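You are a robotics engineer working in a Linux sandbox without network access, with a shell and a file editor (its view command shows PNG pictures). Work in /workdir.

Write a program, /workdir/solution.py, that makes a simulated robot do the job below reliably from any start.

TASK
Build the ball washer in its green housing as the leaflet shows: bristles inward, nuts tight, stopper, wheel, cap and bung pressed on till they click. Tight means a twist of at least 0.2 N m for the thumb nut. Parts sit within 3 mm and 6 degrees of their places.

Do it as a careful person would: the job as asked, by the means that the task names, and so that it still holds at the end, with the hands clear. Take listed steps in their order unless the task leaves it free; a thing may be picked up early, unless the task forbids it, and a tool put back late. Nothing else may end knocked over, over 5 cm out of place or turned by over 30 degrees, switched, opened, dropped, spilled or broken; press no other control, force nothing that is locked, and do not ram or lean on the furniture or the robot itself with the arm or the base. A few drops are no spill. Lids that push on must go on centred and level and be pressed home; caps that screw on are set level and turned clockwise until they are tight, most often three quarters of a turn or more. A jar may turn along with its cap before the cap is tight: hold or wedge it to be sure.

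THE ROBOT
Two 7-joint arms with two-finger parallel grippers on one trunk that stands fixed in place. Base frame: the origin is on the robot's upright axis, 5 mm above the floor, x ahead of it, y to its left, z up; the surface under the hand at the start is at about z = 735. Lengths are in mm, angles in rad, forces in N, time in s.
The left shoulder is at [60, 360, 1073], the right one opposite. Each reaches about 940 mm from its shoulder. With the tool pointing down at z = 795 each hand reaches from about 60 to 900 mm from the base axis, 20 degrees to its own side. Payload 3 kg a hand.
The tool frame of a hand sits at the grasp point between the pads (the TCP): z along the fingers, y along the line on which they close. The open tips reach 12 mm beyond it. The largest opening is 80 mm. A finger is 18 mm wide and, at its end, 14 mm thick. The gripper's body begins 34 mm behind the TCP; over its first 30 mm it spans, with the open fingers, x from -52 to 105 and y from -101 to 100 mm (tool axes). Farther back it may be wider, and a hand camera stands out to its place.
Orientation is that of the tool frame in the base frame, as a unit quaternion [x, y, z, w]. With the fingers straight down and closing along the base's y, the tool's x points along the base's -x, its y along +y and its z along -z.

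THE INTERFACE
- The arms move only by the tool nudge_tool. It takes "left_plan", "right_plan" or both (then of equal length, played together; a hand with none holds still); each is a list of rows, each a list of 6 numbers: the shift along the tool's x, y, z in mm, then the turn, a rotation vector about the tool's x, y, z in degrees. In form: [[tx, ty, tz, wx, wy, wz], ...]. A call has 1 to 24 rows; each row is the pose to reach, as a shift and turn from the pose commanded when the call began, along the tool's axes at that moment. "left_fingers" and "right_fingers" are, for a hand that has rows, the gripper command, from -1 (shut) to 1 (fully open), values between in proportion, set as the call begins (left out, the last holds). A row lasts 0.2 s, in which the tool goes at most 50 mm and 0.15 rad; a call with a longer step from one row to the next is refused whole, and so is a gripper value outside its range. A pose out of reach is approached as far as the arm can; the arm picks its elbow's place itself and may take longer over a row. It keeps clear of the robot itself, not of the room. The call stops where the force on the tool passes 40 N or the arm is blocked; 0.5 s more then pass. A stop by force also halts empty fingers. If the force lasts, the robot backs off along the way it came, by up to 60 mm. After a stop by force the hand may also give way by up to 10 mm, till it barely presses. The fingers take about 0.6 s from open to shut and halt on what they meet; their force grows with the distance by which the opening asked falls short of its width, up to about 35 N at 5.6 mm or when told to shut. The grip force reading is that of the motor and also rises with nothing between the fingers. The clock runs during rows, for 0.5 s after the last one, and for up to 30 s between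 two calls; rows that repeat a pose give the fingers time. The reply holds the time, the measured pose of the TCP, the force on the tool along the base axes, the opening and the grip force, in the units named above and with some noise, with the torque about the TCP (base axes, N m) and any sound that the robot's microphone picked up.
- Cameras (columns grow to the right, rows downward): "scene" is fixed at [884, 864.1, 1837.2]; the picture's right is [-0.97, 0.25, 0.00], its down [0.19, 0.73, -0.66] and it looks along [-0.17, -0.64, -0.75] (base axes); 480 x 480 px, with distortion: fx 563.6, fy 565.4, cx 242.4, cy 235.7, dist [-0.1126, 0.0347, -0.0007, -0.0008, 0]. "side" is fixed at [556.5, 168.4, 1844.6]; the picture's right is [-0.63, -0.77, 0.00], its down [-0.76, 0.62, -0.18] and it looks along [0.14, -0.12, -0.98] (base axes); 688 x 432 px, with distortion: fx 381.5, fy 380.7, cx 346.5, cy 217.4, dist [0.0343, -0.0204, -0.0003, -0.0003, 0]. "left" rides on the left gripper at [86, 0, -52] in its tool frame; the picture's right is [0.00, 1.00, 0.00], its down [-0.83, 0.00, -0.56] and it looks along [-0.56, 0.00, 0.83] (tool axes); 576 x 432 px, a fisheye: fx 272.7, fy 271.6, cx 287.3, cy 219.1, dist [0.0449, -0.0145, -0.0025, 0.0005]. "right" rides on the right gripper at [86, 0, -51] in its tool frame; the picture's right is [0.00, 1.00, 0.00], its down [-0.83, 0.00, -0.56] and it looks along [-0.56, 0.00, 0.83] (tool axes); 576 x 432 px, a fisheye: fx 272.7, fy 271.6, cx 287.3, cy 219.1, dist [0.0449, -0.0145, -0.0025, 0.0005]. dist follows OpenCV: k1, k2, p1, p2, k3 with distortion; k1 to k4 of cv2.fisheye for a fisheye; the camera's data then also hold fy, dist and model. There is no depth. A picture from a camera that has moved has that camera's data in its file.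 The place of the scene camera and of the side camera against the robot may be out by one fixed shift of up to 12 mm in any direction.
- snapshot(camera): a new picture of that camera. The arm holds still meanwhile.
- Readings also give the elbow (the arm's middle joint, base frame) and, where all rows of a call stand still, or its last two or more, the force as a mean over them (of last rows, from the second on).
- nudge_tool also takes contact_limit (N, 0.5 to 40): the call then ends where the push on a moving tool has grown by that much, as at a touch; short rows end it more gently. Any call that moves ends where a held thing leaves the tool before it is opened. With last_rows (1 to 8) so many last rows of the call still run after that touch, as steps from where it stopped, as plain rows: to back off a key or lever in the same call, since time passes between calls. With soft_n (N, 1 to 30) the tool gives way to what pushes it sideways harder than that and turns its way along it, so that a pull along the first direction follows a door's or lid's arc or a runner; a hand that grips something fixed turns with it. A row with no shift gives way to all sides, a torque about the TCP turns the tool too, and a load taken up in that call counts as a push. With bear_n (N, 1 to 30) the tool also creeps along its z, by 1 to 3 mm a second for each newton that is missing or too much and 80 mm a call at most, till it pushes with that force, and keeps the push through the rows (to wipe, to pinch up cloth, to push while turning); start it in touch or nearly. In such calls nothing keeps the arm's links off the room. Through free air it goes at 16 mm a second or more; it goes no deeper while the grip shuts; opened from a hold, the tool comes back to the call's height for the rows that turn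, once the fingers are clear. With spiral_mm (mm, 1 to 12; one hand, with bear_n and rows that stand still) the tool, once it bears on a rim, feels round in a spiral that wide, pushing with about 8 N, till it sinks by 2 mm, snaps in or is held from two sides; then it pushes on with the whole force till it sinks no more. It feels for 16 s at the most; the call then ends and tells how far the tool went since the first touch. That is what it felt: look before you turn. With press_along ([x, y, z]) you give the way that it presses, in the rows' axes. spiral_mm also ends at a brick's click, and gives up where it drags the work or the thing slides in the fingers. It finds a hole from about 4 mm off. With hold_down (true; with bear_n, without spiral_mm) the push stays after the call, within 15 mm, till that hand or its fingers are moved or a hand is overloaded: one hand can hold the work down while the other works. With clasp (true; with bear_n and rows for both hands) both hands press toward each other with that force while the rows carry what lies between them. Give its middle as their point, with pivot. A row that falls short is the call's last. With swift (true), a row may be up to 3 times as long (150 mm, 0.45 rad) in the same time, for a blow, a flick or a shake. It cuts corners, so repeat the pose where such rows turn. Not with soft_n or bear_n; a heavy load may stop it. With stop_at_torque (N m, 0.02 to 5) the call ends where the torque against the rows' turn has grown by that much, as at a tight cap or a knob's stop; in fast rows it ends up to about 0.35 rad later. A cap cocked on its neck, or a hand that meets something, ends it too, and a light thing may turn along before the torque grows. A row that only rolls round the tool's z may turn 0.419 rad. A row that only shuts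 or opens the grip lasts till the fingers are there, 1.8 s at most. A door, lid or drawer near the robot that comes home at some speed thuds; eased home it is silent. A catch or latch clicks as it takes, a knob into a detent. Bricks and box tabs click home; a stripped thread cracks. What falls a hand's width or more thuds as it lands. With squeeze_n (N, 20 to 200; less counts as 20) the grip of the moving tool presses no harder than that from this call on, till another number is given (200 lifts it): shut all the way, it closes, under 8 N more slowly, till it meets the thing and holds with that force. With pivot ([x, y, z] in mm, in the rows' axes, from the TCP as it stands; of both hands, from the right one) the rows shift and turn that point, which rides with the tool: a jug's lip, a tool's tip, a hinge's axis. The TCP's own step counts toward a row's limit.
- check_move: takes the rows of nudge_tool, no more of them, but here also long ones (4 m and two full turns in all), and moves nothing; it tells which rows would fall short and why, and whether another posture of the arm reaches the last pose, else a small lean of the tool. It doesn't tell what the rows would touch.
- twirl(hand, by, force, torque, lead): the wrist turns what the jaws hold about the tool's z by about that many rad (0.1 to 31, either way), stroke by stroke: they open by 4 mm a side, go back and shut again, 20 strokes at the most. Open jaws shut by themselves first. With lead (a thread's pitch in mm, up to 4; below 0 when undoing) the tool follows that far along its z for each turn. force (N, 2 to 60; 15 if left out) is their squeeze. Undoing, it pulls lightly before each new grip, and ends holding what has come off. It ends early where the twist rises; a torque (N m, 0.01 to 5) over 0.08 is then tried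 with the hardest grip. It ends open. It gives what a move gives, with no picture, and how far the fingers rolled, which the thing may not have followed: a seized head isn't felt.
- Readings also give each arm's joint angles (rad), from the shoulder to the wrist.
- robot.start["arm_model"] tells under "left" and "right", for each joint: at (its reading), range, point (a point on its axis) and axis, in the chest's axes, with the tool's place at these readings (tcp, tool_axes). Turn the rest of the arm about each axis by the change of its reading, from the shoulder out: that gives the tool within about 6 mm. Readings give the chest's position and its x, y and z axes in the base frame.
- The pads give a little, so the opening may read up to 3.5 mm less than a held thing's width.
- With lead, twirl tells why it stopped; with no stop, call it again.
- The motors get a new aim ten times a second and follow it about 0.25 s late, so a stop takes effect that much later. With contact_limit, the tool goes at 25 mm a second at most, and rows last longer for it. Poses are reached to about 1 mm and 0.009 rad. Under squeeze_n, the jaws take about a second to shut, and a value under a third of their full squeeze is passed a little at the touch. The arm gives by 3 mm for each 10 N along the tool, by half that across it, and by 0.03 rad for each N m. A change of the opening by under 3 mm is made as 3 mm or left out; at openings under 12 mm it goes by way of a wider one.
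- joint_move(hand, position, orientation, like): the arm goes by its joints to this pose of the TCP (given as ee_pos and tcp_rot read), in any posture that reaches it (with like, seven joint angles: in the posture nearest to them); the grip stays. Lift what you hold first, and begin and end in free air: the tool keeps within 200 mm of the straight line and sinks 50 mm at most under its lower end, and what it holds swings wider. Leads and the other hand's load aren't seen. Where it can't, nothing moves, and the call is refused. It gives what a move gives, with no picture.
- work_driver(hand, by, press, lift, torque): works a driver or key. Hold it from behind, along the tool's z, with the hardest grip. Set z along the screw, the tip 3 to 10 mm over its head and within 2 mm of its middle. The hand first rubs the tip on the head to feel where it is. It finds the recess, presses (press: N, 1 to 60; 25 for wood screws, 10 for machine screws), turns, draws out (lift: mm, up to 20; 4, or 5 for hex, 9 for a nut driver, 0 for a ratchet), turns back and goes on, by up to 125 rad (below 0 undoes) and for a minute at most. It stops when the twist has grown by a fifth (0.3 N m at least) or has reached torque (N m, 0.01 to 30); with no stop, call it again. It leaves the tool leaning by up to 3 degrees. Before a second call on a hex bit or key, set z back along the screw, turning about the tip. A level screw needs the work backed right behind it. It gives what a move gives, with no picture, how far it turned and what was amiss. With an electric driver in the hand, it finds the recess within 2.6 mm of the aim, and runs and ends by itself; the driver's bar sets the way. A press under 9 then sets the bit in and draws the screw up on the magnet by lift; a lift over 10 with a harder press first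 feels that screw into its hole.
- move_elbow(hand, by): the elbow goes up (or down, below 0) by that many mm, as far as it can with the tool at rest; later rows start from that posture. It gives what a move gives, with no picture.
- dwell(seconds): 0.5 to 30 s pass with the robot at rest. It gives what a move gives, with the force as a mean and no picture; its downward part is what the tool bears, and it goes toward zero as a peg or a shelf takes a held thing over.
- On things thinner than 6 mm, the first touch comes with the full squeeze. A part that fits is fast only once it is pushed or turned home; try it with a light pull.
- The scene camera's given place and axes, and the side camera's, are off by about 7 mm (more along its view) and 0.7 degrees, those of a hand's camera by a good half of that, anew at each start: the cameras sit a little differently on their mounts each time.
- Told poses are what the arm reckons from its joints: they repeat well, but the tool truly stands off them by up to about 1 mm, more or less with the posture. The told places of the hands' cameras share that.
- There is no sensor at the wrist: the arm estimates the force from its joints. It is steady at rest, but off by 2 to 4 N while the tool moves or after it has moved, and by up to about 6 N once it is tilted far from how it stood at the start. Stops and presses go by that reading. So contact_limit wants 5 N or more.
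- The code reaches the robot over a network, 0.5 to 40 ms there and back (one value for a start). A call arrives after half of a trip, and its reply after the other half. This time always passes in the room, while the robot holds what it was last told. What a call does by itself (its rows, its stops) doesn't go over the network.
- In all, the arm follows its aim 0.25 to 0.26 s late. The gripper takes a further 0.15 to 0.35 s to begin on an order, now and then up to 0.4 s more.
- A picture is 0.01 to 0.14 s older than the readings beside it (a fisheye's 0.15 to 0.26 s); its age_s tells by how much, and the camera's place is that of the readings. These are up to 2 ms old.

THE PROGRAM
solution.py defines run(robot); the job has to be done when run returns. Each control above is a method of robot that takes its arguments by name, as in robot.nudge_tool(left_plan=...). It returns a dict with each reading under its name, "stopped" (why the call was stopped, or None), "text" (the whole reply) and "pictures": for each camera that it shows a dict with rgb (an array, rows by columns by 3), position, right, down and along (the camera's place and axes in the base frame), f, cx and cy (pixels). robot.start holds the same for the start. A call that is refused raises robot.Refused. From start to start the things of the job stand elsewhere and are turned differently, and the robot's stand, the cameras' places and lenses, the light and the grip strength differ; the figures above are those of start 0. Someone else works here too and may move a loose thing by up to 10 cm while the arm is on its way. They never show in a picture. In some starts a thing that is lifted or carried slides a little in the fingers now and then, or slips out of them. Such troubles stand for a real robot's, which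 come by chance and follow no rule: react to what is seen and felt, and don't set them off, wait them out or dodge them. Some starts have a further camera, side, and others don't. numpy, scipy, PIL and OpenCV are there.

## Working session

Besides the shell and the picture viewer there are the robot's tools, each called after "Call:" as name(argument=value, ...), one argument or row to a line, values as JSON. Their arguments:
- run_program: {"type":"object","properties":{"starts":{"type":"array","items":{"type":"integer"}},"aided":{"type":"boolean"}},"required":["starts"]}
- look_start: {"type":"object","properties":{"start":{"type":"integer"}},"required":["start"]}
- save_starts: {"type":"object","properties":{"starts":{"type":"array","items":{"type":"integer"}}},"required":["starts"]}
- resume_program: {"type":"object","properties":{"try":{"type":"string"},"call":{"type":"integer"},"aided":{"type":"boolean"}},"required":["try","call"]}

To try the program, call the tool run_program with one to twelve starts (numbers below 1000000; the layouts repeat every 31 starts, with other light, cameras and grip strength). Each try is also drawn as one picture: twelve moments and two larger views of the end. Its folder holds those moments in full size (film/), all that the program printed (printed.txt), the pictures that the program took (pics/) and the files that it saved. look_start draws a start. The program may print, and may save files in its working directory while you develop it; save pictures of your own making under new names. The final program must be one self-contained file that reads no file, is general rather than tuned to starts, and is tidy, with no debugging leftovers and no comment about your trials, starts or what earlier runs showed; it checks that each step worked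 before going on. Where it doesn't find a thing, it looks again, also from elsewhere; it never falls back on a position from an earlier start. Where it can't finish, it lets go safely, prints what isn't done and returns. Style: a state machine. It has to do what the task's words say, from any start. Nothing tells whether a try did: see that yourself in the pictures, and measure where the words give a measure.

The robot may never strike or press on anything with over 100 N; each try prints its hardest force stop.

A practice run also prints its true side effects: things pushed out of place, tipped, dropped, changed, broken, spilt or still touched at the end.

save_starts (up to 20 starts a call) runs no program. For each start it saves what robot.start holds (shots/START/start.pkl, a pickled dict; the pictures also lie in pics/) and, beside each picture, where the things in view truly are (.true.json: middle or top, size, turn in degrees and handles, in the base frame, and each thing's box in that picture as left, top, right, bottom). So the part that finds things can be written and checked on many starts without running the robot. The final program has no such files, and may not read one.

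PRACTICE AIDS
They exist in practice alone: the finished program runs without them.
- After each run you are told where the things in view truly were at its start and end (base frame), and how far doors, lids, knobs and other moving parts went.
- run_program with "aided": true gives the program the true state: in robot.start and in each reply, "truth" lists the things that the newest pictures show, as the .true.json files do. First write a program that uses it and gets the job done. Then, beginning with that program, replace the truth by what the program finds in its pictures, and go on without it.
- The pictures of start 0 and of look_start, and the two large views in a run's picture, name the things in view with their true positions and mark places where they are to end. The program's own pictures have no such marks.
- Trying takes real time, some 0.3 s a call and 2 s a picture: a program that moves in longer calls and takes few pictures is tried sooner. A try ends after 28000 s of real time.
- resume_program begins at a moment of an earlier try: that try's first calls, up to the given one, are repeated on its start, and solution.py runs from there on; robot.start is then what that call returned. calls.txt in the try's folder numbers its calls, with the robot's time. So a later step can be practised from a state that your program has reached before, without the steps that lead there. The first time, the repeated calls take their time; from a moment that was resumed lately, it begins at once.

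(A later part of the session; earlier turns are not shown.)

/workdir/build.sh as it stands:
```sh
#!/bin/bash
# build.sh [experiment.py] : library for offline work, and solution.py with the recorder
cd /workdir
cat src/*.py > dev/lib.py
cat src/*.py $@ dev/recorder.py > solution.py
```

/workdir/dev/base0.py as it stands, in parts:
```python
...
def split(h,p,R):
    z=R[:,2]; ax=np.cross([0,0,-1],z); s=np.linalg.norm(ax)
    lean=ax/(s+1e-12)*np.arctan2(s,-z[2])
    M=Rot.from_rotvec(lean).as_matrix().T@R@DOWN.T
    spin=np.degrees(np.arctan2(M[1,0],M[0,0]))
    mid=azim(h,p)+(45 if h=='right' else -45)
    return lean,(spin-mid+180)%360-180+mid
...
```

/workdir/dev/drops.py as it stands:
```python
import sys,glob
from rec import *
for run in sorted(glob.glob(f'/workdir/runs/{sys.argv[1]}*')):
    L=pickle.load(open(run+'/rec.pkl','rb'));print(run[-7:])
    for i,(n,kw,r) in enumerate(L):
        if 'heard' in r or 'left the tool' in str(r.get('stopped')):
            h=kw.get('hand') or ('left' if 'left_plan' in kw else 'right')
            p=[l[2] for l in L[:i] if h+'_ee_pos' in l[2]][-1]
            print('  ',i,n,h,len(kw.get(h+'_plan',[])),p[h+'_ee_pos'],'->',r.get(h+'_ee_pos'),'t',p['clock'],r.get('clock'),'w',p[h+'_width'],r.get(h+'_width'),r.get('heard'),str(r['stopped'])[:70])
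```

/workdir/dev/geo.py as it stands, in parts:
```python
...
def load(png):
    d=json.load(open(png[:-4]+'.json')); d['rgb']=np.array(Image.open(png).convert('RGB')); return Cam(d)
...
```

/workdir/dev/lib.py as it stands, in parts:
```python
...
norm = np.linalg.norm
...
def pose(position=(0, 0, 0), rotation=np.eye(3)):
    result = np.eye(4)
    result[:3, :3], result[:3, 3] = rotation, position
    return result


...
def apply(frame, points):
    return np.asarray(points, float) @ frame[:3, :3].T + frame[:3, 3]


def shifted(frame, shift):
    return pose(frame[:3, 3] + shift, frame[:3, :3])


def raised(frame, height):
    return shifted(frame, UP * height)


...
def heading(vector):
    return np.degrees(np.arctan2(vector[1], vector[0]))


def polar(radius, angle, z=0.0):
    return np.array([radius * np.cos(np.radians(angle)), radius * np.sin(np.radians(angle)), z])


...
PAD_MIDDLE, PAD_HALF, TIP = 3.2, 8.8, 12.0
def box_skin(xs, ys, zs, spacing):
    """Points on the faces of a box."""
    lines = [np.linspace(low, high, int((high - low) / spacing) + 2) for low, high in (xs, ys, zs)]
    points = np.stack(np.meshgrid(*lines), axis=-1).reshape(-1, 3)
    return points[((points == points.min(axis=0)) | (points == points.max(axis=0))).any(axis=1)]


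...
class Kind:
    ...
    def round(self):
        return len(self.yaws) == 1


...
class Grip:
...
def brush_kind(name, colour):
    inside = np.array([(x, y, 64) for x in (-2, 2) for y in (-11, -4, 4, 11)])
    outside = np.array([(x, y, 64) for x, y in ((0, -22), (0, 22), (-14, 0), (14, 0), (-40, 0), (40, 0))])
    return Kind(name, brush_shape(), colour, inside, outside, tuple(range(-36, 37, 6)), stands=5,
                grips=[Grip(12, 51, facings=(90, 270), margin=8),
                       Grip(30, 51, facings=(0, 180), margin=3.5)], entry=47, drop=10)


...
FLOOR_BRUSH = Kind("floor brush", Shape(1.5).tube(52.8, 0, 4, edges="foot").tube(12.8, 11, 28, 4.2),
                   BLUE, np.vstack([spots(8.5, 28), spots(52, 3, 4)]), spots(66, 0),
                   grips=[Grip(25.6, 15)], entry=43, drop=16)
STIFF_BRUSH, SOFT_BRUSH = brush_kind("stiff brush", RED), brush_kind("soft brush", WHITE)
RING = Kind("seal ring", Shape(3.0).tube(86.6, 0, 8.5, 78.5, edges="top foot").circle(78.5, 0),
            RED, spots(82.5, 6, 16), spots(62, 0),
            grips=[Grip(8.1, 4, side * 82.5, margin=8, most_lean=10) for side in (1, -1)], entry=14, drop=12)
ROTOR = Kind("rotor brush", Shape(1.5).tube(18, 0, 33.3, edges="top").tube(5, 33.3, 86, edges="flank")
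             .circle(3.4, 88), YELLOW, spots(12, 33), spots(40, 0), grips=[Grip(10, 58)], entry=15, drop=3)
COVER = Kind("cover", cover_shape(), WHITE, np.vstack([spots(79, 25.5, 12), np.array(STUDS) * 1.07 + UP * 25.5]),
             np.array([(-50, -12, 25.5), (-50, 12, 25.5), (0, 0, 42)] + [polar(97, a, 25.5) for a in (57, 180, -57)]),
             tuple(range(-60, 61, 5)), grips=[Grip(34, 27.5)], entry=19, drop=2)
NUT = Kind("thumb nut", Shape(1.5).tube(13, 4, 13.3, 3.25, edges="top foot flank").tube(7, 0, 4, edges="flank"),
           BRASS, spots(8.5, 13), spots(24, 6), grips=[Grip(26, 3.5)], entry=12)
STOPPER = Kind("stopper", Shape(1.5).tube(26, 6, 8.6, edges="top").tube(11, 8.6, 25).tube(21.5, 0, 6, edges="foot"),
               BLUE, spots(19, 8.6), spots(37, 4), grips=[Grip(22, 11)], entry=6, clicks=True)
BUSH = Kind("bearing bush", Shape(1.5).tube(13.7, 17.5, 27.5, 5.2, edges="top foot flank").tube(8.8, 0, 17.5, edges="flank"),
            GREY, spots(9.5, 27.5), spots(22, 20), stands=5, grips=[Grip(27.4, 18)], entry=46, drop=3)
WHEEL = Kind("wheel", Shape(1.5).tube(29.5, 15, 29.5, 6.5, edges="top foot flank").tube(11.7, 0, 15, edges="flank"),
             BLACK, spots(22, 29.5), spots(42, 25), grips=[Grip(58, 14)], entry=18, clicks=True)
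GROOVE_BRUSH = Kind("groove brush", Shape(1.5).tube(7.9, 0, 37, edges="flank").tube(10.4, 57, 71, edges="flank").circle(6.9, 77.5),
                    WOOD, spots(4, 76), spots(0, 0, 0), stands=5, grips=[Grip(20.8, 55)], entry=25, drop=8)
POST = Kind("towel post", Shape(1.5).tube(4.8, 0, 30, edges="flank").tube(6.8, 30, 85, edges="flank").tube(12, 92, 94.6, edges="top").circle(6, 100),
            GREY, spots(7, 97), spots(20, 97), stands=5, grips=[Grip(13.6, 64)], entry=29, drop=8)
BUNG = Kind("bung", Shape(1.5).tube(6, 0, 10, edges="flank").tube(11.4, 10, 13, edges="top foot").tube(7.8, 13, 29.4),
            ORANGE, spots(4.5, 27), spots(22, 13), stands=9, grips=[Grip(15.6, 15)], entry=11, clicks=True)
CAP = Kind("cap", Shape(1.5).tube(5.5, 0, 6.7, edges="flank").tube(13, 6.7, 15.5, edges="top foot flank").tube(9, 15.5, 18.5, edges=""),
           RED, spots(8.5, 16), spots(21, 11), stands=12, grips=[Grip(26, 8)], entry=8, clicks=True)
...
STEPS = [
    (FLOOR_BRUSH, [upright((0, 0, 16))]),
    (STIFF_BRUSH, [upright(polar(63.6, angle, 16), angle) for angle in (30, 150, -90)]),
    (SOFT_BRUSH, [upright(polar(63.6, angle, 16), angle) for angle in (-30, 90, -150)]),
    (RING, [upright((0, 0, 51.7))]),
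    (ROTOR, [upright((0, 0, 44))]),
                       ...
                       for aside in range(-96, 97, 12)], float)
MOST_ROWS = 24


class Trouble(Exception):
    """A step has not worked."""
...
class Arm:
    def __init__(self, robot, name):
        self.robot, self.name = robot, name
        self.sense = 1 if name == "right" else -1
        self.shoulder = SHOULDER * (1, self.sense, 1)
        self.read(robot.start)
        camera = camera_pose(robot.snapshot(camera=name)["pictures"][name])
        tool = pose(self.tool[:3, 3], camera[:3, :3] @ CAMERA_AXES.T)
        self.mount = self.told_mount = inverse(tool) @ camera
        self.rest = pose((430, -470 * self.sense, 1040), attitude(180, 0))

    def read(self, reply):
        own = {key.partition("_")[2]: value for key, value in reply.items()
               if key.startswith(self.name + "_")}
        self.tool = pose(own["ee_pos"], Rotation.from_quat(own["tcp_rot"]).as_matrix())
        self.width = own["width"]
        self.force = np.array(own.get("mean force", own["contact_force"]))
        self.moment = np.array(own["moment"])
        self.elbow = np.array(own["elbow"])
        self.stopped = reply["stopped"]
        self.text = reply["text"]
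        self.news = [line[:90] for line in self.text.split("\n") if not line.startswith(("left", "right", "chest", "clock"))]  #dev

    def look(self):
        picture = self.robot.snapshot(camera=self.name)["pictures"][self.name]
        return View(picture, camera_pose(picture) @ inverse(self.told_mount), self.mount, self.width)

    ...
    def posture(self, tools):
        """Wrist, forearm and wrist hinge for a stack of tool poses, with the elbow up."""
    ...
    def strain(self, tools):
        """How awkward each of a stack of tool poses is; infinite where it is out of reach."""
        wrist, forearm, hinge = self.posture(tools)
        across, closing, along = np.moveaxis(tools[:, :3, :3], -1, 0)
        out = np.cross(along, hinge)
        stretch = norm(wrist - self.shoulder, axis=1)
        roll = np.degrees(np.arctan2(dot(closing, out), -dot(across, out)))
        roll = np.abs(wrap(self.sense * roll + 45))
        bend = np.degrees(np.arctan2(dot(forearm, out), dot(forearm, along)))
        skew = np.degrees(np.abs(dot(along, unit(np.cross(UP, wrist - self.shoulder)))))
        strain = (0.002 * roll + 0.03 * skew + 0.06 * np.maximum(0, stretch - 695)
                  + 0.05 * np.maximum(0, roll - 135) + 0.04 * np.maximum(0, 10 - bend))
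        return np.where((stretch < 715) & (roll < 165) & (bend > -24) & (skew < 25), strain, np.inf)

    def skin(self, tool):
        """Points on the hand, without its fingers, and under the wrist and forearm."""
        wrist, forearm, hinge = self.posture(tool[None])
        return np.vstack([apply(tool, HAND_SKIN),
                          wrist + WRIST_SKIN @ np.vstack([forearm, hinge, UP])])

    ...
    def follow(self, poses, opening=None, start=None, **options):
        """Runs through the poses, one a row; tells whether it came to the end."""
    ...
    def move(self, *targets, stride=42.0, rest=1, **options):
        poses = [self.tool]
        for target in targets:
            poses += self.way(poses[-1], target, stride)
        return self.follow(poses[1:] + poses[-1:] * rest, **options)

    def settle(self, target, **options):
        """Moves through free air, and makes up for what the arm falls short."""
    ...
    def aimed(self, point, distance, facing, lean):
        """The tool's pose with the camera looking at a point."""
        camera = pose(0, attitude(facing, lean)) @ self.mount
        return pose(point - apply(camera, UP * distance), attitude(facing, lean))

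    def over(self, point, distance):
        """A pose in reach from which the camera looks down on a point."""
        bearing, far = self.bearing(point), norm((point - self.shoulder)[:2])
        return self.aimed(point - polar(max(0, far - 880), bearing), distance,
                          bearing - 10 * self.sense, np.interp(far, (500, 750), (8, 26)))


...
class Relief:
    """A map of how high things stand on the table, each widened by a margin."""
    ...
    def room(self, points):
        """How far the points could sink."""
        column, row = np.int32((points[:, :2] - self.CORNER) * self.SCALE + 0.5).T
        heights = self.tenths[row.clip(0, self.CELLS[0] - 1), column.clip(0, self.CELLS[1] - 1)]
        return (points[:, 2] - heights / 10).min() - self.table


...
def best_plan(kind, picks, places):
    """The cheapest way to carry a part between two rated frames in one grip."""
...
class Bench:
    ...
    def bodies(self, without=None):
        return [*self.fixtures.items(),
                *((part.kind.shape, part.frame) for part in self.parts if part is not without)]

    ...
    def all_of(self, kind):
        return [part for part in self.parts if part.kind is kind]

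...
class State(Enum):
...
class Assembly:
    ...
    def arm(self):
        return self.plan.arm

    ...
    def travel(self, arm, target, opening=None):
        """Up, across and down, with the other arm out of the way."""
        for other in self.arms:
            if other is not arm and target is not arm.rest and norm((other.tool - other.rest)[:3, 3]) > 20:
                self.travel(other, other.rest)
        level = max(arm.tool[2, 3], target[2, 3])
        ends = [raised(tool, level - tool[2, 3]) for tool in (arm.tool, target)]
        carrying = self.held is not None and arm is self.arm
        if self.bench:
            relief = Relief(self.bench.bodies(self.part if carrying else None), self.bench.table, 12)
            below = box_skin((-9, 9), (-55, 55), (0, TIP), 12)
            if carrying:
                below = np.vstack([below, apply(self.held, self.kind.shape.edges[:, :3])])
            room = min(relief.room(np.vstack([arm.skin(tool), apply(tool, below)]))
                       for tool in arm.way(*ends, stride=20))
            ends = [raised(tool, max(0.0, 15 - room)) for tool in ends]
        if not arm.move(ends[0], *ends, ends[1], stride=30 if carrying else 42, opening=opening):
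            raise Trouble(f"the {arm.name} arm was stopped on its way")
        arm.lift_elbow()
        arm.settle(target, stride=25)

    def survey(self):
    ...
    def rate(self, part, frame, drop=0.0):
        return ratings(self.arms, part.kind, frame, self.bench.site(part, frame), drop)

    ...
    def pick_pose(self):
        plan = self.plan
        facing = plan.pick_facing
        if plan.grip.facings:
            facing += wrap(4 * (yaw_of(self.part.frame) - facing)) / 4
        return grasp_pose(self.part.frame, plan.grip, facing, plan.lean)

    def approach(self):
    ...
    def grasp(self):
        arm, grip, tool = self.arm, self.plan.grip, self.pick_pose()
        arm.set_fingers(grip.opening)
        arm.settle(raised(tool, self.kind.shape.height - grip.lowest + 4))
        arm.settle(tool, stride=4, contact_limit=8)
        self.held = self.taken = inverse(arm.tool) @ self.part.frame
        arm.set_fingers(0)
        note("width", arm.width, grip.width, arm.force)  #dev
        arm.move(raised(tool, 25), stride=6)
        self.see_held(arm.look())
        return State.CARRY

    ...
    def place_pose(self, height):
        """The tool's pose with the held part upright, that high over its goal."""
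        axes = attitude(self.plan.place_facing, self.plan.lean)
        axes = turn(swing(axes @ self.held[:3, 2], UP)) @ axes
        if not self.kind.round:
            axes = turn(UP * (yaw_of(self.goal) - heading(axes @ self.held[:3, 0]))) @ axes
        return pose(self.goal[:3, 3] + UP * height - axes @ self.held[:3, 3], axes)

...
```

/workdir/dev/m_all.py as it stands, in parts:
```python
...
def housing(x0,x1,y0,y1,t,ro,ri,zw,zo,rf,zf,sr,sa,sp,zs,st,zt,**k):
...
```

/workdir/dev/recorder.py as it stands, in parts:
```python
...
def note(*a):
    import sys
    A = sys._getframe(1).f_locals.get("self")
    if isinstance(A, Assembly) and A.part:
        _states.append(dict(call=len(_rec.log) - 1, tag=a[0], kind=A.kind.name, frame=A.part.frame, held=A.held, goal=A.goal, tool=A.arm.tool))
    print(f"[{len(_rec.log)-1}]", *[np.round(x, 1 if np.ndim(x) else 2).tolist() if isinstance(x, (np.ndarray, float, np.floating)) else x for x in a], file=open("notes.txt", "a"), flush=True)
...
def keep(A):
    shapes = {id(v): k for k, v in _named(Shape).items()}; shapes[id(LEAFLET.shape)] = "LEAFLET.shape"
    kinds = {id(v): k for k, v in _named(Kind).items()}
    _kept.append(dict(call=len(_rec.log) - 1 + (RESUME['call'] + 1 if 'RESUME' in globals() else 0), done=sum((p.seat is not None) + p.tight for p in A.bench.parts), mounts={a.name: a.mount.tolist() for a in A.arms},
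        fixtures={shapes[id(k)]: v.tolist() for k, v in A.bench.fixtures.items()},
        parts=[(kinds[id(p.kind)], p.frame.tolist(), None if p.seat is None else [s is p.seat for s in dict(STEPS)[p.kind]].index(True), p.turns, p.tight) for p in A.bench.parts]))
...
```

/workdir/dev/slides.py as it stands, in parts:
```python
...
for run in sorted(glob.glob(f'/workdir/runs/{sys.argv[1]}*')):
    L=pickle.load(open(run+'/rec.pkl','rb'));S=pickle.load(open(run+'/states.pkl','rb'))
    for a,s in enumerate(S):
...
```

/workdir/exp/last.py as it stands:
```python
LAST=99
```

View /workdir/v/a.png

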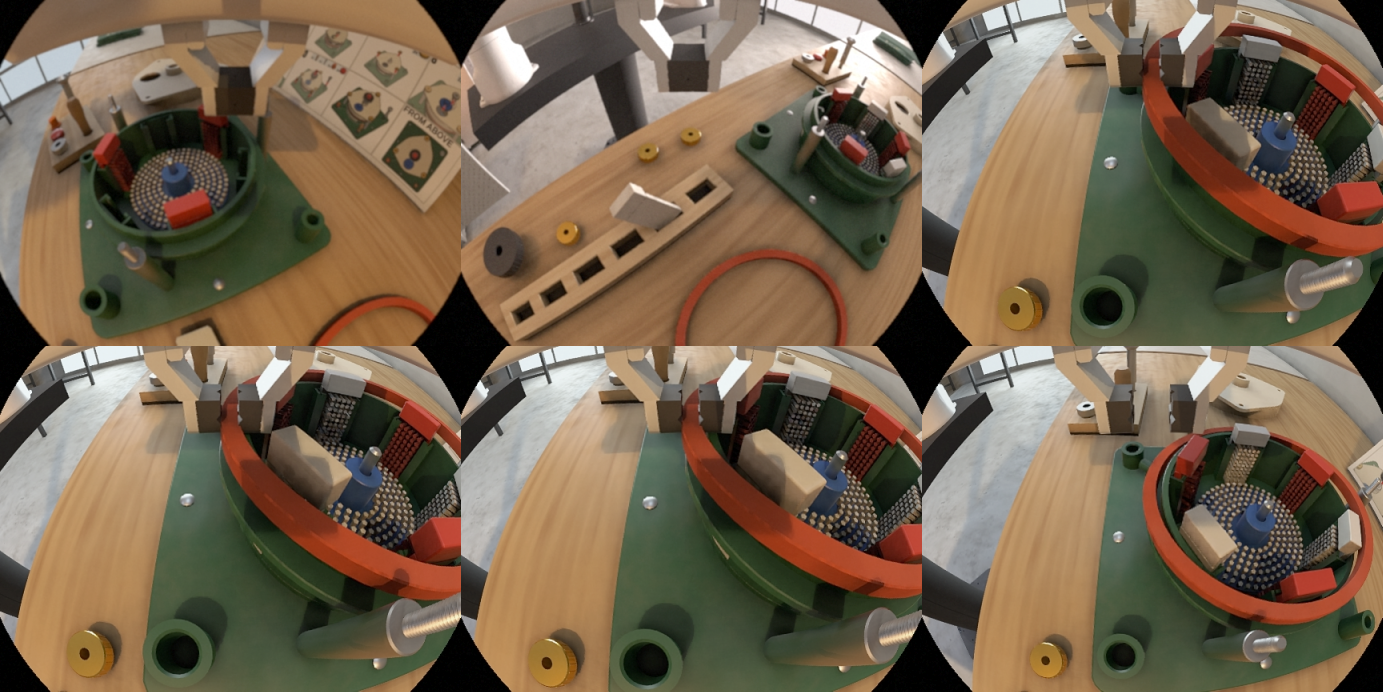

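```bash
cd /workdir && cat > dev/ed.py <<'P'
def sub(f,a,b,n=1):
    import glob
    f=glob.glob(f'/workdir/src/{f}*')[0] if not f.startswith(('dev/','exp/')) else '/workdir/'+f
    s=open(f).read();assert s.count(a)>=1,('missing',a);assert n==0 or s.count(a)==n,('count',s.count(a),a);open(f,'w').write(s.replace(a,b))
def between(f,a,b,new):
    import glob
    f=glob.glob(f'/workdir/src/{f}*')[0];s=open(f).read();i=s.index(a);j=s.index(b,i+1) if b else len(s);open(f,'w').write(s[:i]+new+s[j:])
P
cd dev; python - <<'P'
from ed import *
import pickle,glob
for run in sorted(glob.glob('/workdir/runs/025*')):
    L=pickle.load(open(run+'/rec.pkl','rb'));I=[i for i,l in enumerate(L) if 'out of reach' in l[2].get('text','')]
    if I and '36' not in run: print(run,I[:5],[l for l in L[I[0]][2]['text'].split('\n') if 'out of reach' in l])
sub('40','MOST_ROWS = 24\n','MOST_STRETCH, MOST_ROWS = 715.0, 24\n')
sub('40','(stretch < 715)','(stretch < MOST_STRETCH)')
sub('40','self.stopped = reply["stopped"]','self.stopped = bool(reply["stopped"]) or "out of reach" in reply["text"]')
sub('40','pose((430, -470 * self.sense, 1040)','pose((400, -500 * self.sense, 1040)')
sub('40','''    def skin(self, tool):''','''    def within_reach(self, tool):
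        """The pose, drawn toward the shoulder as far as the arm needs."""
        wrist = self.posture(tool[None])[0][0] - self.shoulder
        excess = norm(wrist[:2]) - np.sqrt(MOST_STRETCH ** 2 - wrist[2] ** 2)
        return shifted(tool, -polar(max(0.0, excess), heading(wrist)))

    def skin(self, tool):''')
between('70','        level = max(arm.tool[2, 3], target[2, 3])','        if not arm.move(ends[0]','''        level = max(arm.tool[2, 3], target[2, 3])
        carrying = self.held is not None and arm is self.arm
        if self.bench:
            relief = Relief(self.bench.bodies(self.part if carrying else None), self.bench.table, 12)
            below = box_skin((-9, 9), (-55, 55), (0, TIP), 12)
            if carrying:
                below = np.vstack([below, apply(self.held, self.kind.shape.edges[:, :3])])
            across = arm.way(*(raised(tool, level - tool[2, 3]) for tool in (arm.tool, target)), stride=20)
            level += 15 - min(relief.room(np.vstack([arm.skin(tool), apply(tool, below)])) for tool in across)
        ends = [arm.within_reach(raised(tool, max(0.0, level - tool[2, 3]))) for tool in (arm.tool, target)]
''')
between('70','        arm.settle(raised(tool, self.kind.shape.height - grip.lowest + 4))','        self.held = self.taken','''        for aside in (0, 1, -1, 2, -2):
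            tool = self.pick_pose() @ pose((0, aside, 0))
            arm.settle(raised(tool, self.kind.shape.height - grip.lowest + 4))
            arm.move(tool, stride=4, rest=2, contact_limit=8)
            if (arm.tool - tool)[2, 3] < 2.5:
                break
        else:
            raise Trouble("the fingers don't get round it")
''')
sub('20','Grip(22, 11)','Grip(22, 12.5)');sub('20','margin=3.5','margin=2.7')
P
cd ..; cat > exp/e7.py <<'P'

def run(robot):
    import pickle
    A = Assembly(robot); A.survey(); keep(A); B = A.bench
    rng = np.random.default_rng(int(abs(B.housing[:3, 3].sum()) * 1000)); out = []
    late = [NUT, NUT, STOPPER, BUSH, WHEEL, GROOVE_BRUSH, POST, CAP, BUNG, ROTOR]
    kinds = [STIFF_BRUSH, SOFT_BRUSH, SOFT_BRUSH] + [late[i] for i in sorted(rng.permutation(10)[:7])] + [[FLOOR_BRUSH, RING, COVER][rng.integers(3)]]
    for kind in kinds:
        try:
            loose = [p for p in B.all_of(kind)]
            if not loose: continue
            A.part = loose[rng.integers(len(loose))]; A.seat = dict(STEPS)[kind][0]; A.goal = B.housing @ A.seat
            A.plan = best_plan(kind, A.rate(A.part, A.part.frame), A.rate(A.part, A.goal, 50))
            if not A.plan.arm or A.approach() is not State.GRASP: continue
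            A.grasp(); arm = A.arm
            end = A.place_pose(kind.entry + 25); level = max(end[2, 3], B.table + 114 + A.plan.grip.lowest + 12)
            top = arm.within_reach(raised(arm.tool, level - arm.tool[2, 3]))
            way = arm.way(arm.tool, top, 30) + arm.way(top, arm.within_reach(raised(end, level - end[2, 3])), 30)
            cut = rng.integers(1, max(3, len(way) - 3))
            arm.follow(way[:cut]); arm.follow(way[cut:cut + 4], opening=arm.width + 10); A.held = None
            B.parts.remove(A.part); at = np.append(way[min(cut, len(way) - 1)][:2, 3], B.table); calls = []
            for d in (300, 230):
                bearing = arm.bearing(at); nearer = at - polar(max(0, norm((at - arm.shoulder)[:2]) - 780), bearing)
                for tool in (arm.aimed(nearer, d, bearing + 180, -10), arm.aimed(nearer, d, bearing - 90 * arm.sense, 10), arm.over(at, d)):
                    tool = arm.within_reach(raised(tool, max(0, B.table + 135 - tool[2, 3])))
                    A.travel(arm, tool, opening=80); arm.look(); calls.append(len(_rec.log) - 1)
                T = [t for l in _rec.log[calls[0]:] for t in l[2].get("truth", []) if kind.name in t["name"] and all(norm((t["centre"] - p.frame[:3, 3])[:2]) > 12 for p in B.parts) and all(norm(np.subtract(t["centre"], o["truth"]["centre"])) > 3 for o in out if o["truth"])]
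                if T: at = np.append(T[-1]["centre"][:2], B.table)
                if T and T[-1]["centre"][2] < B.table - 10: break
            out.append(dict(kind=kind.name, calls=calls, at=way[min(cut, len(way) - 1)][:3, 3], truth=T[-1] if T else None, left=[(p.kind.name, p.frame) for p in B.parts]))
            note("dropped", kind.name, out[-1]["at"] - (0, 0, B.table), T and (np.round(np.array(T[-1]["centre"]) - np.append(out[-1]["at"][:2], B.table)).tolist(), T[-1]["tilt"]))
            pickle.dump(out, open("drops.pkl", "wb"))
        except (Trouble, IndexError) as e:
            note("trouble", kind.name, repr(e)); A.held = None; A.arm.move(raised(A.arm.tool, 60))
P
./build.sh exp/last.py exp/e7.py
```

```text
/workdir/runs/025_start34 [121] ['left hand out of reach, approached as far as the arm can: row 5 (row 5: the arm is stretched; short by 6.0 mm and 0.0 rad)']
```

Call:
run_program(
  starts=[38,47,49,50,59,45],
  aided=true,
)

```text
start 38: the program ran to its end; ended at 791 s after 527 calls; force stops 1, the hardest at 56 N; side effects: none; picture: runs/027_start38/film.png
truly, at the start (base frame, mm): floor brush middle [522.0, 547.0, 745.0], turned -88.0 degrees; stiff brush middle [685.0, -32.0, 768.0], turned -76.0 degrees; soft brush middle [708.0, -123.0, 768.0], turned -76.0 degrees; stiff brush middle [696.0, -78.0, 768.0], turned -76.0 degrees; soft brush middle [719.0, -169.0, 768.0], turned -76.0 degrees; stiff brush middle [742.0, -260.0, 768.0], turned -76.0 degrees; soft brush middle [730.0, -214.0, 768.0], turned -76.0 degrees; rotor brush middle [809.0, -193.0, 775.0], turned -103.0 degrees; seal ring middle [861.0, -35.0, 736.0], turned -67.0 degrees; washer cover middle [831.0, 496.0, 753.0], turned -117.0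 degrees; bearing bush middle [523.0, 311.0, 750.0], turned -76.0 degrees; towel post middle [552.0, 402.0, 786.0], turned -76.0 degrees; groove brush middle [570.0, 329.0, 775.0], turned -76.0 degrees; thumb nut middle [604.0, -18.0, 738.0], turned -103.0 degrees; thumb nut middle [594.0, -71.0, 738.0], turned -98.0 degrees; thumb nut middle [634.0, -192.0, 738.0], turned -50.0 degrees
truly, at the end (base frame, mm): floor brush middle [522.0, 547.0, 745.0], turned -88.0 degrees; stiff brush middle [685.0, -32.0, 768.0], turned -76.0 degrees; soft brush middle [763.0, 11.0, 739.0], turned 154.0 degrees; stiff brush middle [696.0, -78.0, 768.0], turned -76.0 degrees; soft brush middle [760.0, 6.0, 753.0], turned 51.0 degrees; stiff brush middle [742.0, -260.0, 768.0], turned -76.0 degrees; soft brush middle [730.0, -214.0, 768.0], turned -76.0 degrees; rotor brush middle [773.0, -99.0, 779.0], turned -96.0 degrees; seal ring middle [861.0, -36.0, 736.0], turned -67.0 degrees; washer cover middle [831.0, 496.0, 753.0], turned -117.0 degrees; bearing bush middle [505.0, 314.0, 763.0], turned -140.0 degrees; towel post middle [552.0, 402.0, 786.0], turned -77.0 degrees; groove brush middle [569.0, 329.0, 775.0], turned -78.0 degrees; thumb nut middle [588.0, 32.0, 738.0], turned -103.0 degrees; thumb nut middle [594.0, -71.0, 738.0], turned -98.0 degrees; thumb nut middle [848.0, -35.0, 738.0], turned -21.0 degrees
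cpu 23 calls 528

start 47: the program ran to its end; ended at 225 s after 156 calls; force stops 0; side effects: none; picture: runs/027_start47/film.png
truly, at the start (base frame, mm): floor brush middle [690.0, 262.0, 744.0], turned -100.0 degrees; stiff brush middle [624.0, -302.0, 767.0], turned -102.0 degrees; soft brush middle [604.0, -394.0, 767.0], turned -102.0 degrees; stiff brush middle [614.0, -348.0, 767.0], turned -102.0 degrees; soft brush middle [593.0, -439.0, 767.0], turned -102.0 degrees; stiff brush middle [573.0, -531.0, 767.0], turned -102.0 degrees; soft brush middle [583.0, -485.0, 767.0], turned -102.0 degrees; rotor brush middle [655.0, -585.0, 774.0], turned -93.0 degrees; seal ring middle [777.0, -414.0, 735.0], turned -95.0 degrees; washer cover middle [880.0, 161.0, 751.0], turned -106.0 degrees; bearing bush middle [646.0, 61.0, 749.0], turned -100.0 degrees; towel post middle [710.0, 133.0, 785.0], turned -100.0 degrees; groove brush middle [697.0, 59.0, 774.0], turned -100.0 degrees; thumb nut middle [581.0, -236.0, 737.0], turned -74.0 degrees; thumb nut middle [548.0, -339.0, 737.0], turned -104.0 degrees; thumb nut middle [495.0, -369.0, 737.0], turned -103.0 degrees
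truly, at the end (base frame, mm): floor brush middle [690.0, 262.0, 744.0], turned -100.0 degrees; stiff brush middle [624.0, -302.0, 767.0], turned -102.0 degrees; soft brush middle [604.0, -394.0, 767.0], turned -102.0 degrees; stiff brush middle [664.0, -205.0, 747.0], turned 177.0 degrees; soft brush middle [593.0, -439.0, 767.0], turned -102.0 degrees; stiff brush middle [573.0, -531.0, 767.0], turned -102.0 degrees; soft brush middle [583.0, -485.0, 767.0], turned -102.0 degrees; rotor brush middle [655.0, -585.0, 774.0], turned -93.0 degrees; seal ring middle [777.0, -414.0, 735.0], turned -95.0 degrees; washer cover middle [880.0, 161.0, 751.0], turned -106.0 degrees; bearing bush middle [646.0, 61.0, 749.0], turned -100.0 degrees; towel post middle [710.0, 133.0, 785.0], turned -100.0 degrees; groove brush middle [697.0, 59.0, 774.0], turned -100.0 degrees; thumb nut middle [581.0, -236.0, 737.0], turned -74.0 degrees; thumb nut middle [548.0, -339.0, 737.0], turned -104.0 degrees; thumb nut middle [495.0, -369.0, 737.0], turned -103.0 degrees
^^^^^^^^^^^^^^^^^^^^^^^^
  File "solution.py", line 1415, in call
    try: rep = getattr(s._r, name)(**kw)
               ~~~~~~~~~~~~~~~~~~~^^^^^^
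           ~~~~~~~~~~~~^^
Refused: row 1 steps farther than a row can; nothing moved

cpu 16 calls 157

start 49: the program ran to its end; ended at 938 s after 635 calls; force stops 0; side effects: bw groove on the floor; picture: runs/027_start49/film.png
truly, at the start (base frame, mm): floor brush middle [575.0, 479.0, 755.0], turned -89.0 degrees; stiff brush middle [667.0, -130.0, 778.0], turned -89.0 degrees; soft brush middle [669.0, -224.0, 778.0], turned -89.0 degrees; stiff brush middle [668.0, -177.0, 778.0], turned -89.0 degrees; soft brush middle [671.0, -271.0, 778.0], turned -89.0 degrees; stiff brush middle [673.0, -365.0, 778.0], turned -89.0 degrees; soft brush middle [672.0, -318.0, 778.0], turned -89.0 degrees; rotor brush middle [771.0, -347.0, 785.0], turned -72.0 degrees; seal ring middle [812.0, -146.0, 745.0], turned -92.0 degrees; washer cover middle [775.0, 346.0, 762.0], turned -82.0 degrees; bearing bush middle [542.0, 264.0, 760.0], turned -85.0 degrees; towel post middle [585.0, 351.0, 796.0], turned -85.0 degrees; groove brush middle [591.0, 276.0, 785.0], turned -85.0 degrees; thumb nut middle [592.0, -86.0, 748.0], turned -68.0 degrees; thumb nut middle [555.0, -153.0, 748.0], turned -71.0 degrees; thumb nut middle [580.0, -261.0, 748.0], turned -67.0 degrees
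truly, at the end (base frame, mm): 
cpu 25 calls 636

start 50: the program ran to its end; ended at 117 s after 82 calls; force stops 0; side effects: none; picture: runs/027_start50/film.png
truly, at the start (base frame, mm): floor brush middle [787.0, 7.0, 746.0], turned -131.0 degrees; stiff brush middle [474.0, -512.0, 769.0], turned -128.0 degrees; soft brush middle [415.0, -585.0, 769.0], turned -128.0 degrees; stiff brush middle [444.0, -548.0, 769.0], turned -128.0 degrees; soft brush middle [386.0, -622.0, 769.0], turned -128.0 degrees; stiff brush middle [327.0, -696.0, 769.0], turned -128.0 degrees; soft brush middle [357.0, -659.0, 769.0], turned -128.0 degrees; rotor brush middle [362.0, -785.0, 776.0], turned -113.0 degrees; seal ring middle [562.0, -682.0, 736.0], turned -116.0 degrees; washer cover middle [896.0, -225.0, 753.0], turned -109.0 degrees; bearing bush middle [613.0, -183.0, 751.0], turned -122.0 degrees; towel post middle [699.0, -141.0, 787.0], turned -122.0 degrees; groove brush middle [659.0, -204.0, 776.0], turned -122.0 degrees; thumb nut middle [407.0, -476.0, 739.0], turned -132.0 degrees; thumb nut middle [439.0, -405.0, 739.0], turned -164.0 degrees; thumb nut middle [365.0, -455.0, 739.0], turned -113.0 degrees
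truly, at the end (base frame, mm): floor brush middle [787.0, 7.0, 746.0], turned -131.0 degrees; stiff brush middle [474.0, -512.0, 769.0], turned -128.0 degrees; soft brush middle [415.0, -585.0, 769.0], turned -128.0 degrees; stiff brush middle [444.0, -548.0, 769.0], turned -128.0 degrees; soft brush middle [386.0, -622.0, 769.0], turned -128.0 degrees; stiff brush middle [327.0, -696.0, 769.0], turned -128.0 degrees; soft brush middle [357.0, -659.0, 769.0], turned -128.0 degrees; rotor brush middle [362.0, -785.0, 776.0], turned -113.0 degrees; seal ring middle [562.0, -682.0, 736.0], turned -116.0 degrees; washer cover middle [896.0, -225.0, 753.0], turned -109.0 degrees; bearing bush middle [613.0, -183.0, 751.0], turned -122.0 degrees; towel post middle [699.0, -141.0, 787.0], turned -122.0 degrees; groove brush middle [659.0, -204.0, 776.0], turned -122.0 degrees; thumb nut middle [407.0, -476.0, 739.0], turned -132.0 degrees; thumb nut middle [439.0, -405.0, 739.0], turned -164.0 degrees; thumb nut middle [365.0, -455.0, 739.0], turned -113.0 degrees
cpu 16 calls 83

start 59: the program ran to its end; ended at 773 s after 531 calls; force stops 0; side effects: none; picture: runs/027_start59/film.png
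truly, at the start (base frame, mm): floor brush middle [604.0, 496.0, 756.0], turned -65.0 degrees; stiff brush middle [684.0, -84.0, 779.0], turned -85.0 degrees; soft brush middle [692.0, -178.0, 779.0], turned -85.0 degrees; stiff brush middle [688.0, -131.0, 779.0], turned -85.0 degrees; soft brush middle [696.0, -225.0, 779.0], turned -85.0 degrees; stiff brush middle [704.0, -318.0, 779.0], turned -85.0 degrees; soft brush middle [700.0, -272.0, 779.0], turned -85.0 degrees; rotor brush middle [807.0, -309.0, 786.0], turned -81.0 degrees; seal ring middle [858.0, -137.0, 747.0], turned -69.0 degrees; washer cover middle [802.0, 364.0, 764.0], turned -84.0 degrees; bearing bush middle [592.0, 270.0, 761.0], turned -72.0 degrees; towel post middle [614.0, 364.0, 797.0], turned -72.0 degrees; groove brush middle [638.0, 292.0, 786.0], turned -72.0 degrees; thumb nut middle [591.0, -69.0, 749.0], turned -93.0 degrees; thumb nut middle [625.0, -122.0, 749.0], turned -56.0 degrees; thumb nut middle [606.0, -191.0, 749.0], turned -77.0 degrees
truly, at the end (base frame, mm): floor brush middle [647.0, 405.0, 770.0], turned -86.0 degrees; stiff brush middle [741.0, 88.0, 766.0], turned -169.0 degrees; soft brush middle [692.0, -178.0, 779.0], turned -85.0 degrees; stiff brush middle [687.0, -131.0, 779.0], turned -85.0 degrees; soft brush middle [696.0, -225.0, 779.0], turned -85.0 degrees; stiff brush middle [704.0, -318.0, 779.0], turned -85.0 degrees; soft brush middle [700.0, -272.0, 779.0], turned -85.0 degrees; rotor brush middle [724.0, -104.0, 765.0], turned -81.0 degrees; seal ring middle [858.0, -137.0, 747.0], turned -69.0 degrees; washer cover middle [804.0, 363.0, 764.0], turned -84.0 degrees; bearing bush middle [592.0, 270.0, 761.0], turned -72.0 degrees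; towel post middle [584.0, 363.0, 768.0], turned -144.0 degrees; groove brush middle [638.0, 293.0, 786.0], turned -72.0 degrees; thumb nut middle [796.0, 120.0, 765.0], turned -104.0 degrees; thumb nut middle [625.0, -122.0, 749.0], turned -56.0 degrees; thumb nut middle [727.0, -46.0, 749.0], turned -71.0 degrees
cpu 22 calls 532

start 45: the program ran to its end; ended at 912 s after 631 calls; force stops 0; side effects: none; picture: runs/027_start45/film.png
truly, at the start (base frame, mm): floor brush middle [714.0, 271.0, 755.0], turned -97.0 degrees; stiff brush middle [623.0, -270.0, 778.0], turned -108.0 degrees; soft brush middle [594.0, -359.0, 778.0], turned -108.0 degrees; stiff brush middle [608.0, -314.0, 778.0], turned -108.0 degrees; soft brush middle [579.0, -404.0, 778.0], turned -108.0 degrees; stiff brush middle [550.0, -493.0, 778.0], turned -108.0 degrees; soft brush middle [565.0, -448.0, 778.0], turned -108.0 degrees; rotor brush middle [626.0, -568.0, 785.0], turned -97.0 degrees; seal ring middle [741.0, -375.0, 746.0], turned -103.0 degrees; washer cover middle [872.0, 171.0, 762.0], turned -102.0 degrees; bearing bush middle [618.0, 96.0, 760.0], turned -115.0 degrees; towel post middle [698.0, 148.0, 796.0], turned -115.0 degrees; groove brush middle [666.0, 80.0, 785.0], turned -115.0 degrees; thumb nut middle [512.0, -187.0, 748.0], turned -97.0 degrees; thumb nut middle [527.0, -255.0, 748.0], turned -133.0 degrees; thumb nut middle [503.0, -339.0, 748.0], turned -87.0 degrees
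truly, at the end (base frame, mm): floor brush middle [714.0, 271.0, 755.0], turned -97.0 degrees; stiff brush middle [623.0, -270.0, 778.0], turned -108.0 degrees; soft brush middle [680.0, -286.0, 752.0], turned 9.0 degrees; stiff brush middle [646.0, -316.0, 752.0], turned -14.0 degrees; soft brush middle [579.0, -404.0, 778.0], turned -108.0 degrees; stiff brush middle [550.0, -493.0, 778.0], turned -108.0 degrees; soft brush middle [753.0, -368.0, 748.0], turned 104.0 degrees; rotor brush middle [747.0, -289.0, 758.0], turned 76.0 degrees; seal ring middle [742.0, -376.0, 746.0], turned -103.0 degrees; washer cover middle [837.0, 63.0, 762.0], turned -104.0 degrees; bearing bush middle [618.0, 96.0, 760.0], turned -115.0 degrees; towel post middle [722.0, 157.0, 767.0], turned 3.0 degrees; groove brush middle [586.0, -124.0, 756.0], turned 127.0 degrees; thumb nut middle [535.0, -183.0, 748.0], turned -92.0 degrees; thumb nut middle [527.0, -255.0, 748.0], turned -133.0 degrees; thumb nut middle [772.0, -158.0, 764.0], turned 119.0 degrees
cpu 25 calls 632
```

```bash
cd /workdir; cat runs/027*/notes.txt | grep -E "dropped|trouble|crash|missing" | sed -E 's/^\[[0-9]+\] //; s/\.[0-9]//g; s/, /,/g; s/dropped //' | sort | tr '\n' ';'; cd dev; python drops.py 027 | grep "left the" | cut -c1-150
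```

```text
bearing bush [522,310,137] ([-18,3,31],74);bearing bush [578,231,189] ([2,-97,15],180);bung [551,336,141] [];bung [601,229,141] [];bung [657,178,114] [];cap [646,248,194] [];cover [826,92,153] ([11,-29,21],0);crash ^^^^^^^^^^^^^^^^^^^^^^^^^;floor brush [637,413,141] ([9,-8,28],16);groove brush [622,104,181] ([-303,46,-730],87);groove brush [646,-27,181] ([-60,-97,15],97);missing ['floor brush','stiff brush','soft brush','seal ring','rotor brush','cover','thumb nut','stopper','bearing bush','wheel','groove brush','towel post','cap','bung'];missing [];missing [];missing [];missing [];missing [];rotor brush [709,-237,184] ([37,-52,17],100);rotor brush [757,-172,184] ([-66,-31,25],81);rotor brush [785,-112,184] ([-61,9,23],84);rotor brush [791,-108,184] ([-18,9,47],24);seal ring [734,-125,130] [];soft brush [674,-309,177] ([78,-58,7],90);soft brush [699,-255,177] ([-22,-29,16],80);soft brush [707,-209,177] ([30,-31,8],90);soft brush [745,-59,177] ([24,97,21],90);soft brush [749,-42,177] ([56,37,18],90);soft brush [770,73,177] ([-12,-60,7],90);stiff brush [651,-306,177] ([13,101,17],90);stiff brush [666,-252,177] ([-20,-62,11],90);stiff brush [716,-27,177] ([53,-19,18],91);stiff brush [756,43,177] ([-16,44,24],90);stopper [742,61,140] [];stopper [820,-130,139] [];stopper [866,-252,139] [];thumb nut [511,-187,141] ([24,4,7],0);thumb nut [713,-58,142] ([14,12,7],0);thumb nut [736,33,140] ([59,88,23],0);thumb nut [767,1,141] ([89,-198,8],180);thumb nut [775,-184,141] ([-4,26,23],0);thumb nut [794,119,141] ([53,-154,6],0);towel post [615,363,163] ([-31,-4,26],90);towel post [706,119,190] ([16,37,26],90);towel post [743,127,190] ([-22,-84,54],128);trouble cap Trouble("the fingers don't get round it");trouble seal ring Trouble('the right hand met something');wheel [569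,-358,184] [];wheel [733,42,186] [];   151 nudge_tool right 8 [582.6, -490.5, 821.8] -> [601.4, -466.0, 907.3] t 221.3 222.8 w 11.3 0.0 None stopped in row 5 (right hand): the held thing
```

Call:
save_starts(
  starts=[42,44,46,48,50,51,53,55,56,57,58,60,62,63,64,65,66,67,68,69],
)

```text
shots/42: start.pkl, pics/000_scene.true.json, pics/000_right.true.json, pics/000_left.true.json, pics/000_side.true.json
shots/44: start.pkl, pics/000_scene.true.json, pics/000_right.true.json, pics/000_left.true.json, pics/000_side.true.json
shots/46: start.pkl, pics/000_scene.true.json, pics/000_right.true.json, pics/000_left.true.json, pics/000_side.true.json
shots/48: start.pkl, pics/000_scene.true.json, pics/000_right.true.json, pics/000_left.true.json, pics/000_side.true.json
shots/50: start.pkl, pics/000_scene.true.json, pics/000_right.true.json, pics/000_left.true.json, pics/000_side.true.json
shots/51: start.pkl, pics/000_scene.true.json, pics/000_right.true.json, pics/000_left.true.json, pics/000_side.true.json
shots/53: start.pkl, pics/000_scene.true.json, pics/000_right.true.json, pics/000_left.true.json, pics/000_side.true.json
shots/55: start.pkl, pics/000_scene.true.json, pics/000_right.true.json, pics/000_left.true.json, pics/000_side.true.json
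shots/56: start.pkl, pics/000_scene.true.json, pics/000_right.true.json, pics/000_left.true.json, pics/000_side.true.json
shots/57: start.pkl, pics/000_scene.true.json, pics/000_right.true.json, pics/000_left.true.json, pics/000_side.true.json
shots/58: start.pkl, pics/000_scene.true.json, pics/000_right.true.json, pics/000_left.true.json, pics/000_side.true.json
shots/60: start.pkl, pics/000_scene.true.json, pics/000_right.true.json, pics/000_left.true.json, pics/000_side.true.json
shots/62: start.pkl, pics/000_scene.true.json, pics/000_right.true.json, pics/000_left.true.json, pics/000_side.true.json
shots/63: start.pkl, pics/000_scene.true.json, pics/000_right.true.json, pics/000_left.true.json, pics/000_side.true.json
shots/64: start.pkl, pics/000_scene.true.json, pics/000_right.true.json, pics/000_left.true.json, pics/000_side.true.json
shots/65: start.pkl, pics/000_scene.true.json, pics/000_right.true.json, pics/000_left.true.json, pics/000_side.true.json
shots/66: start.pkl, pics/000_scene.true.json, pics/000_right.true.json, pics/000_left.true.json, pics/000_side.true.json
shots/67: start.pkl, pics/000_scene.true.json, pics/000_right.true.json, pics/000_left.true.json, pics/000_side.true.json
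shots/68: start.pkl, pics/000_scene.true.json, pics/000_right.true.json, pics/000_left.true.json, pics/000_side.true.json
shots/69: start.pkl, pics/000_scene.true.json, pics/000_right.true.json, pics/000_left.true.json, pics/000_side.true.json
```

Call:
save_starts(
  starts=[70,71,72,73,74,75,76,77,78,79,80,81,82,83,84,85,86,87,88,89],
)

```text
shots/70: start.pkl, pics/000_scene.true.json, pics/000_right.true.json, pics/000_left.true.json, pics/000_side.true.json
shots/71: start.pkl, pics/000_scene.true.json, pics/000_right.true.json, pics/000_left.true.json, pics/000_side.true.json
shots/72: start.pkl, pics/000_scene.true.json, pics/000_right.true.json, pics/000_left.true.json, pics/000_side.true.json
shots/73: start.pkl, pics/000_scene.true.json, pics/000_right.true.json, pics/000_left.true.json, pics/000_side.true.json
shots/74: start.pkl, pics/000_scene.true.json, pics/000_right.true.json, pics/000_left.true.json, pics/000_side.true.json
shots/75: start.pkl, pics/000_scene.true.json, pics/000_right.true.json, pics/000_left.true.json, pics/000_side.true.json
shots/76: start.pkl, pics/000_scene.true.json, pics/000_right.true.json, pics/000_left.true.json, pics/000_side.true.json
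shots/77: start.pkl, pics/000_scene.true.json, pics/000_right.true.json, pics/000_left.true.json, pics/000_side.true.json
shots/78: start.pkl, pics/000_scene.true.json, pics/000_right.true.json, pics/000_left.true.json, pics/000_side.true.json
shots/79: start.pkl, pics/000_scene.true.json, pics/000_right.true.json, pics/000_left.true.json, pics/000_side.true.json
shots/80: start.pkl, pics/000_scene.true.json, pics/000_right.true.json, pics/000_left.true.json, pics/000_side.true.json
shots/81: start.pkl, pics/000_scene.true.json, pics/000_right.true.json, pics/000_left.true.json, pics/000_side.true.json
shots/82: start.pkl, pics/000_scene.true.json, pics/000_right.true.json, pics/000_left.true.json, pics/000_side.true.json
shots/83: start.pkl, pics/000_scene.true.json, pics/000_right.true.json, pics/000_left.true.json, pics/000_side.true.json
shots/84: start.pkl, pics/000_scene.true.json, pics/000_right.true.json, pics/000_left.true.json, pics/000_side.true.json
shots/85: start.pkl, pics/000_scene.true.json, pics/000_right.true.json, pics/000_left.true.json, pics/000_side.true.json
shots/86: start.pkl, pics/000_scene.true.json, pics/000_right.true.json, pics/000_left.true.json, pics/000_side.true.json
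shots/87: start.pkl, pics/000_scene.true.json, pics/000_right.true.json, pics/000_left.true.json, pics/000_side.true.json
shots/88: start.pkl, pics/000_scene.true.json, pics/000_right.true.json, pics/000_left.true.json, pics/000_side.true.json
shots/89: start.pkl, pics/000_scene.true.json, pics/000_right.true.json, pics/000_left.true.json, pics/000_side.true.json
```

Call:
save_starts(
  starts=[90,91,92,93,94,95,96,97,98,99,100,101,102,103,104,105,106,107,108,109],
)

```text
shots/90: start.pkl, pics/000_scene.true.json, pics/000_right.true.json, pics/000_left.true.json, pics/000_side.true.json
shots/91: start.pkl, pics/000_scene.true.json, pics/000_right.true.json, pics/000_left.true.json, pics/000_side.true.json
shots/92: start.pkl, pics/000_scene.true.json, pics/000_right.true.json, pics/000_left.true.json, pics/000_side.true.json
shots/93: start.pkl, pics/000_scene.true.json, pics/000_right.true.json, pics/000_left.true.json, pics/000_side.true.json
shots/94: start.pkl, pics/000_scene.true.json, pics/000_right.true.json, pics/000_left.true.json, pics/000_side.true.json
shots/95: start.pkl, pics/000_scene.true.json, pics/000_right.true.json, pics/000_left.true.json, pics/000_side.true.json
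shots/96: start.pkl, pics/000_scene.true.json, pics/000_right.true.json, pics/000_left.true.json, pics/000_side.true.json
shots/97: start.pkl, pics/000_scene.true.json, pics/000_right.true.json, pics/000_left.true.json, pics/000_side.true.json
shots/98: start.pkl, pics/000_scene.true.json, pics/000_right.true.json, pics/000_left.true.json, pics/000_side.true.json
shots/99: start.pkl, pics/000_scene.true.json, pics/000_right.true.json, pics/000_left.true.json, pics/000_side.true.json
shots/100: start.pkl, pics/000_scene.true.json, pics/000_right.true.json, pics/000_left.true.json, pics/000_side.true.json
shots/101: start.pkl, pics/000_scene.true.json, pics/000_right.true.json, pics/000_left.true.json, pics/000_side.true.json
shots/102: start.pkl, pics/000_scene.true.json, pics/000_right.true.json, pics/000_left.true.json, pics/000_side.true.json
shots/103: start.pkl, pics/000_scene.true.json, pics/000_right.true.json, pics/000_left.true.json, pics/000_side.true.json
shots/104: start.pkl, pics/000_scene.true.json, pics/000_right.true.json, pics/000_left.true.json, pics/000_side.true.json
shots/105: start.pkl, pics/000_scene.true.json, pics/000_right.true.json, pics/000_left.true.json, pics/000_side.true.json
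shots/106: start.pkl, pics/000_scene.true.json, pics/000_right.true.json, pics/000_left.true.json, pics/000_side.true.json
shots/107: start.pkl, pics/000_scene.true.json, pics/000_right.true.json, pics/000_left.true.json, pics/000_side.true.json
shots/108: start.pkl, pics/000_scene.true.json, pics/000_right.true.json, pics/000_left.true.json, pics/000_side.true.json
shots/109: start.pkl, pics/000_scene.true.json, pics/000_right.true.json, pics/000_left.true.json, pics/000_side.true.json
```

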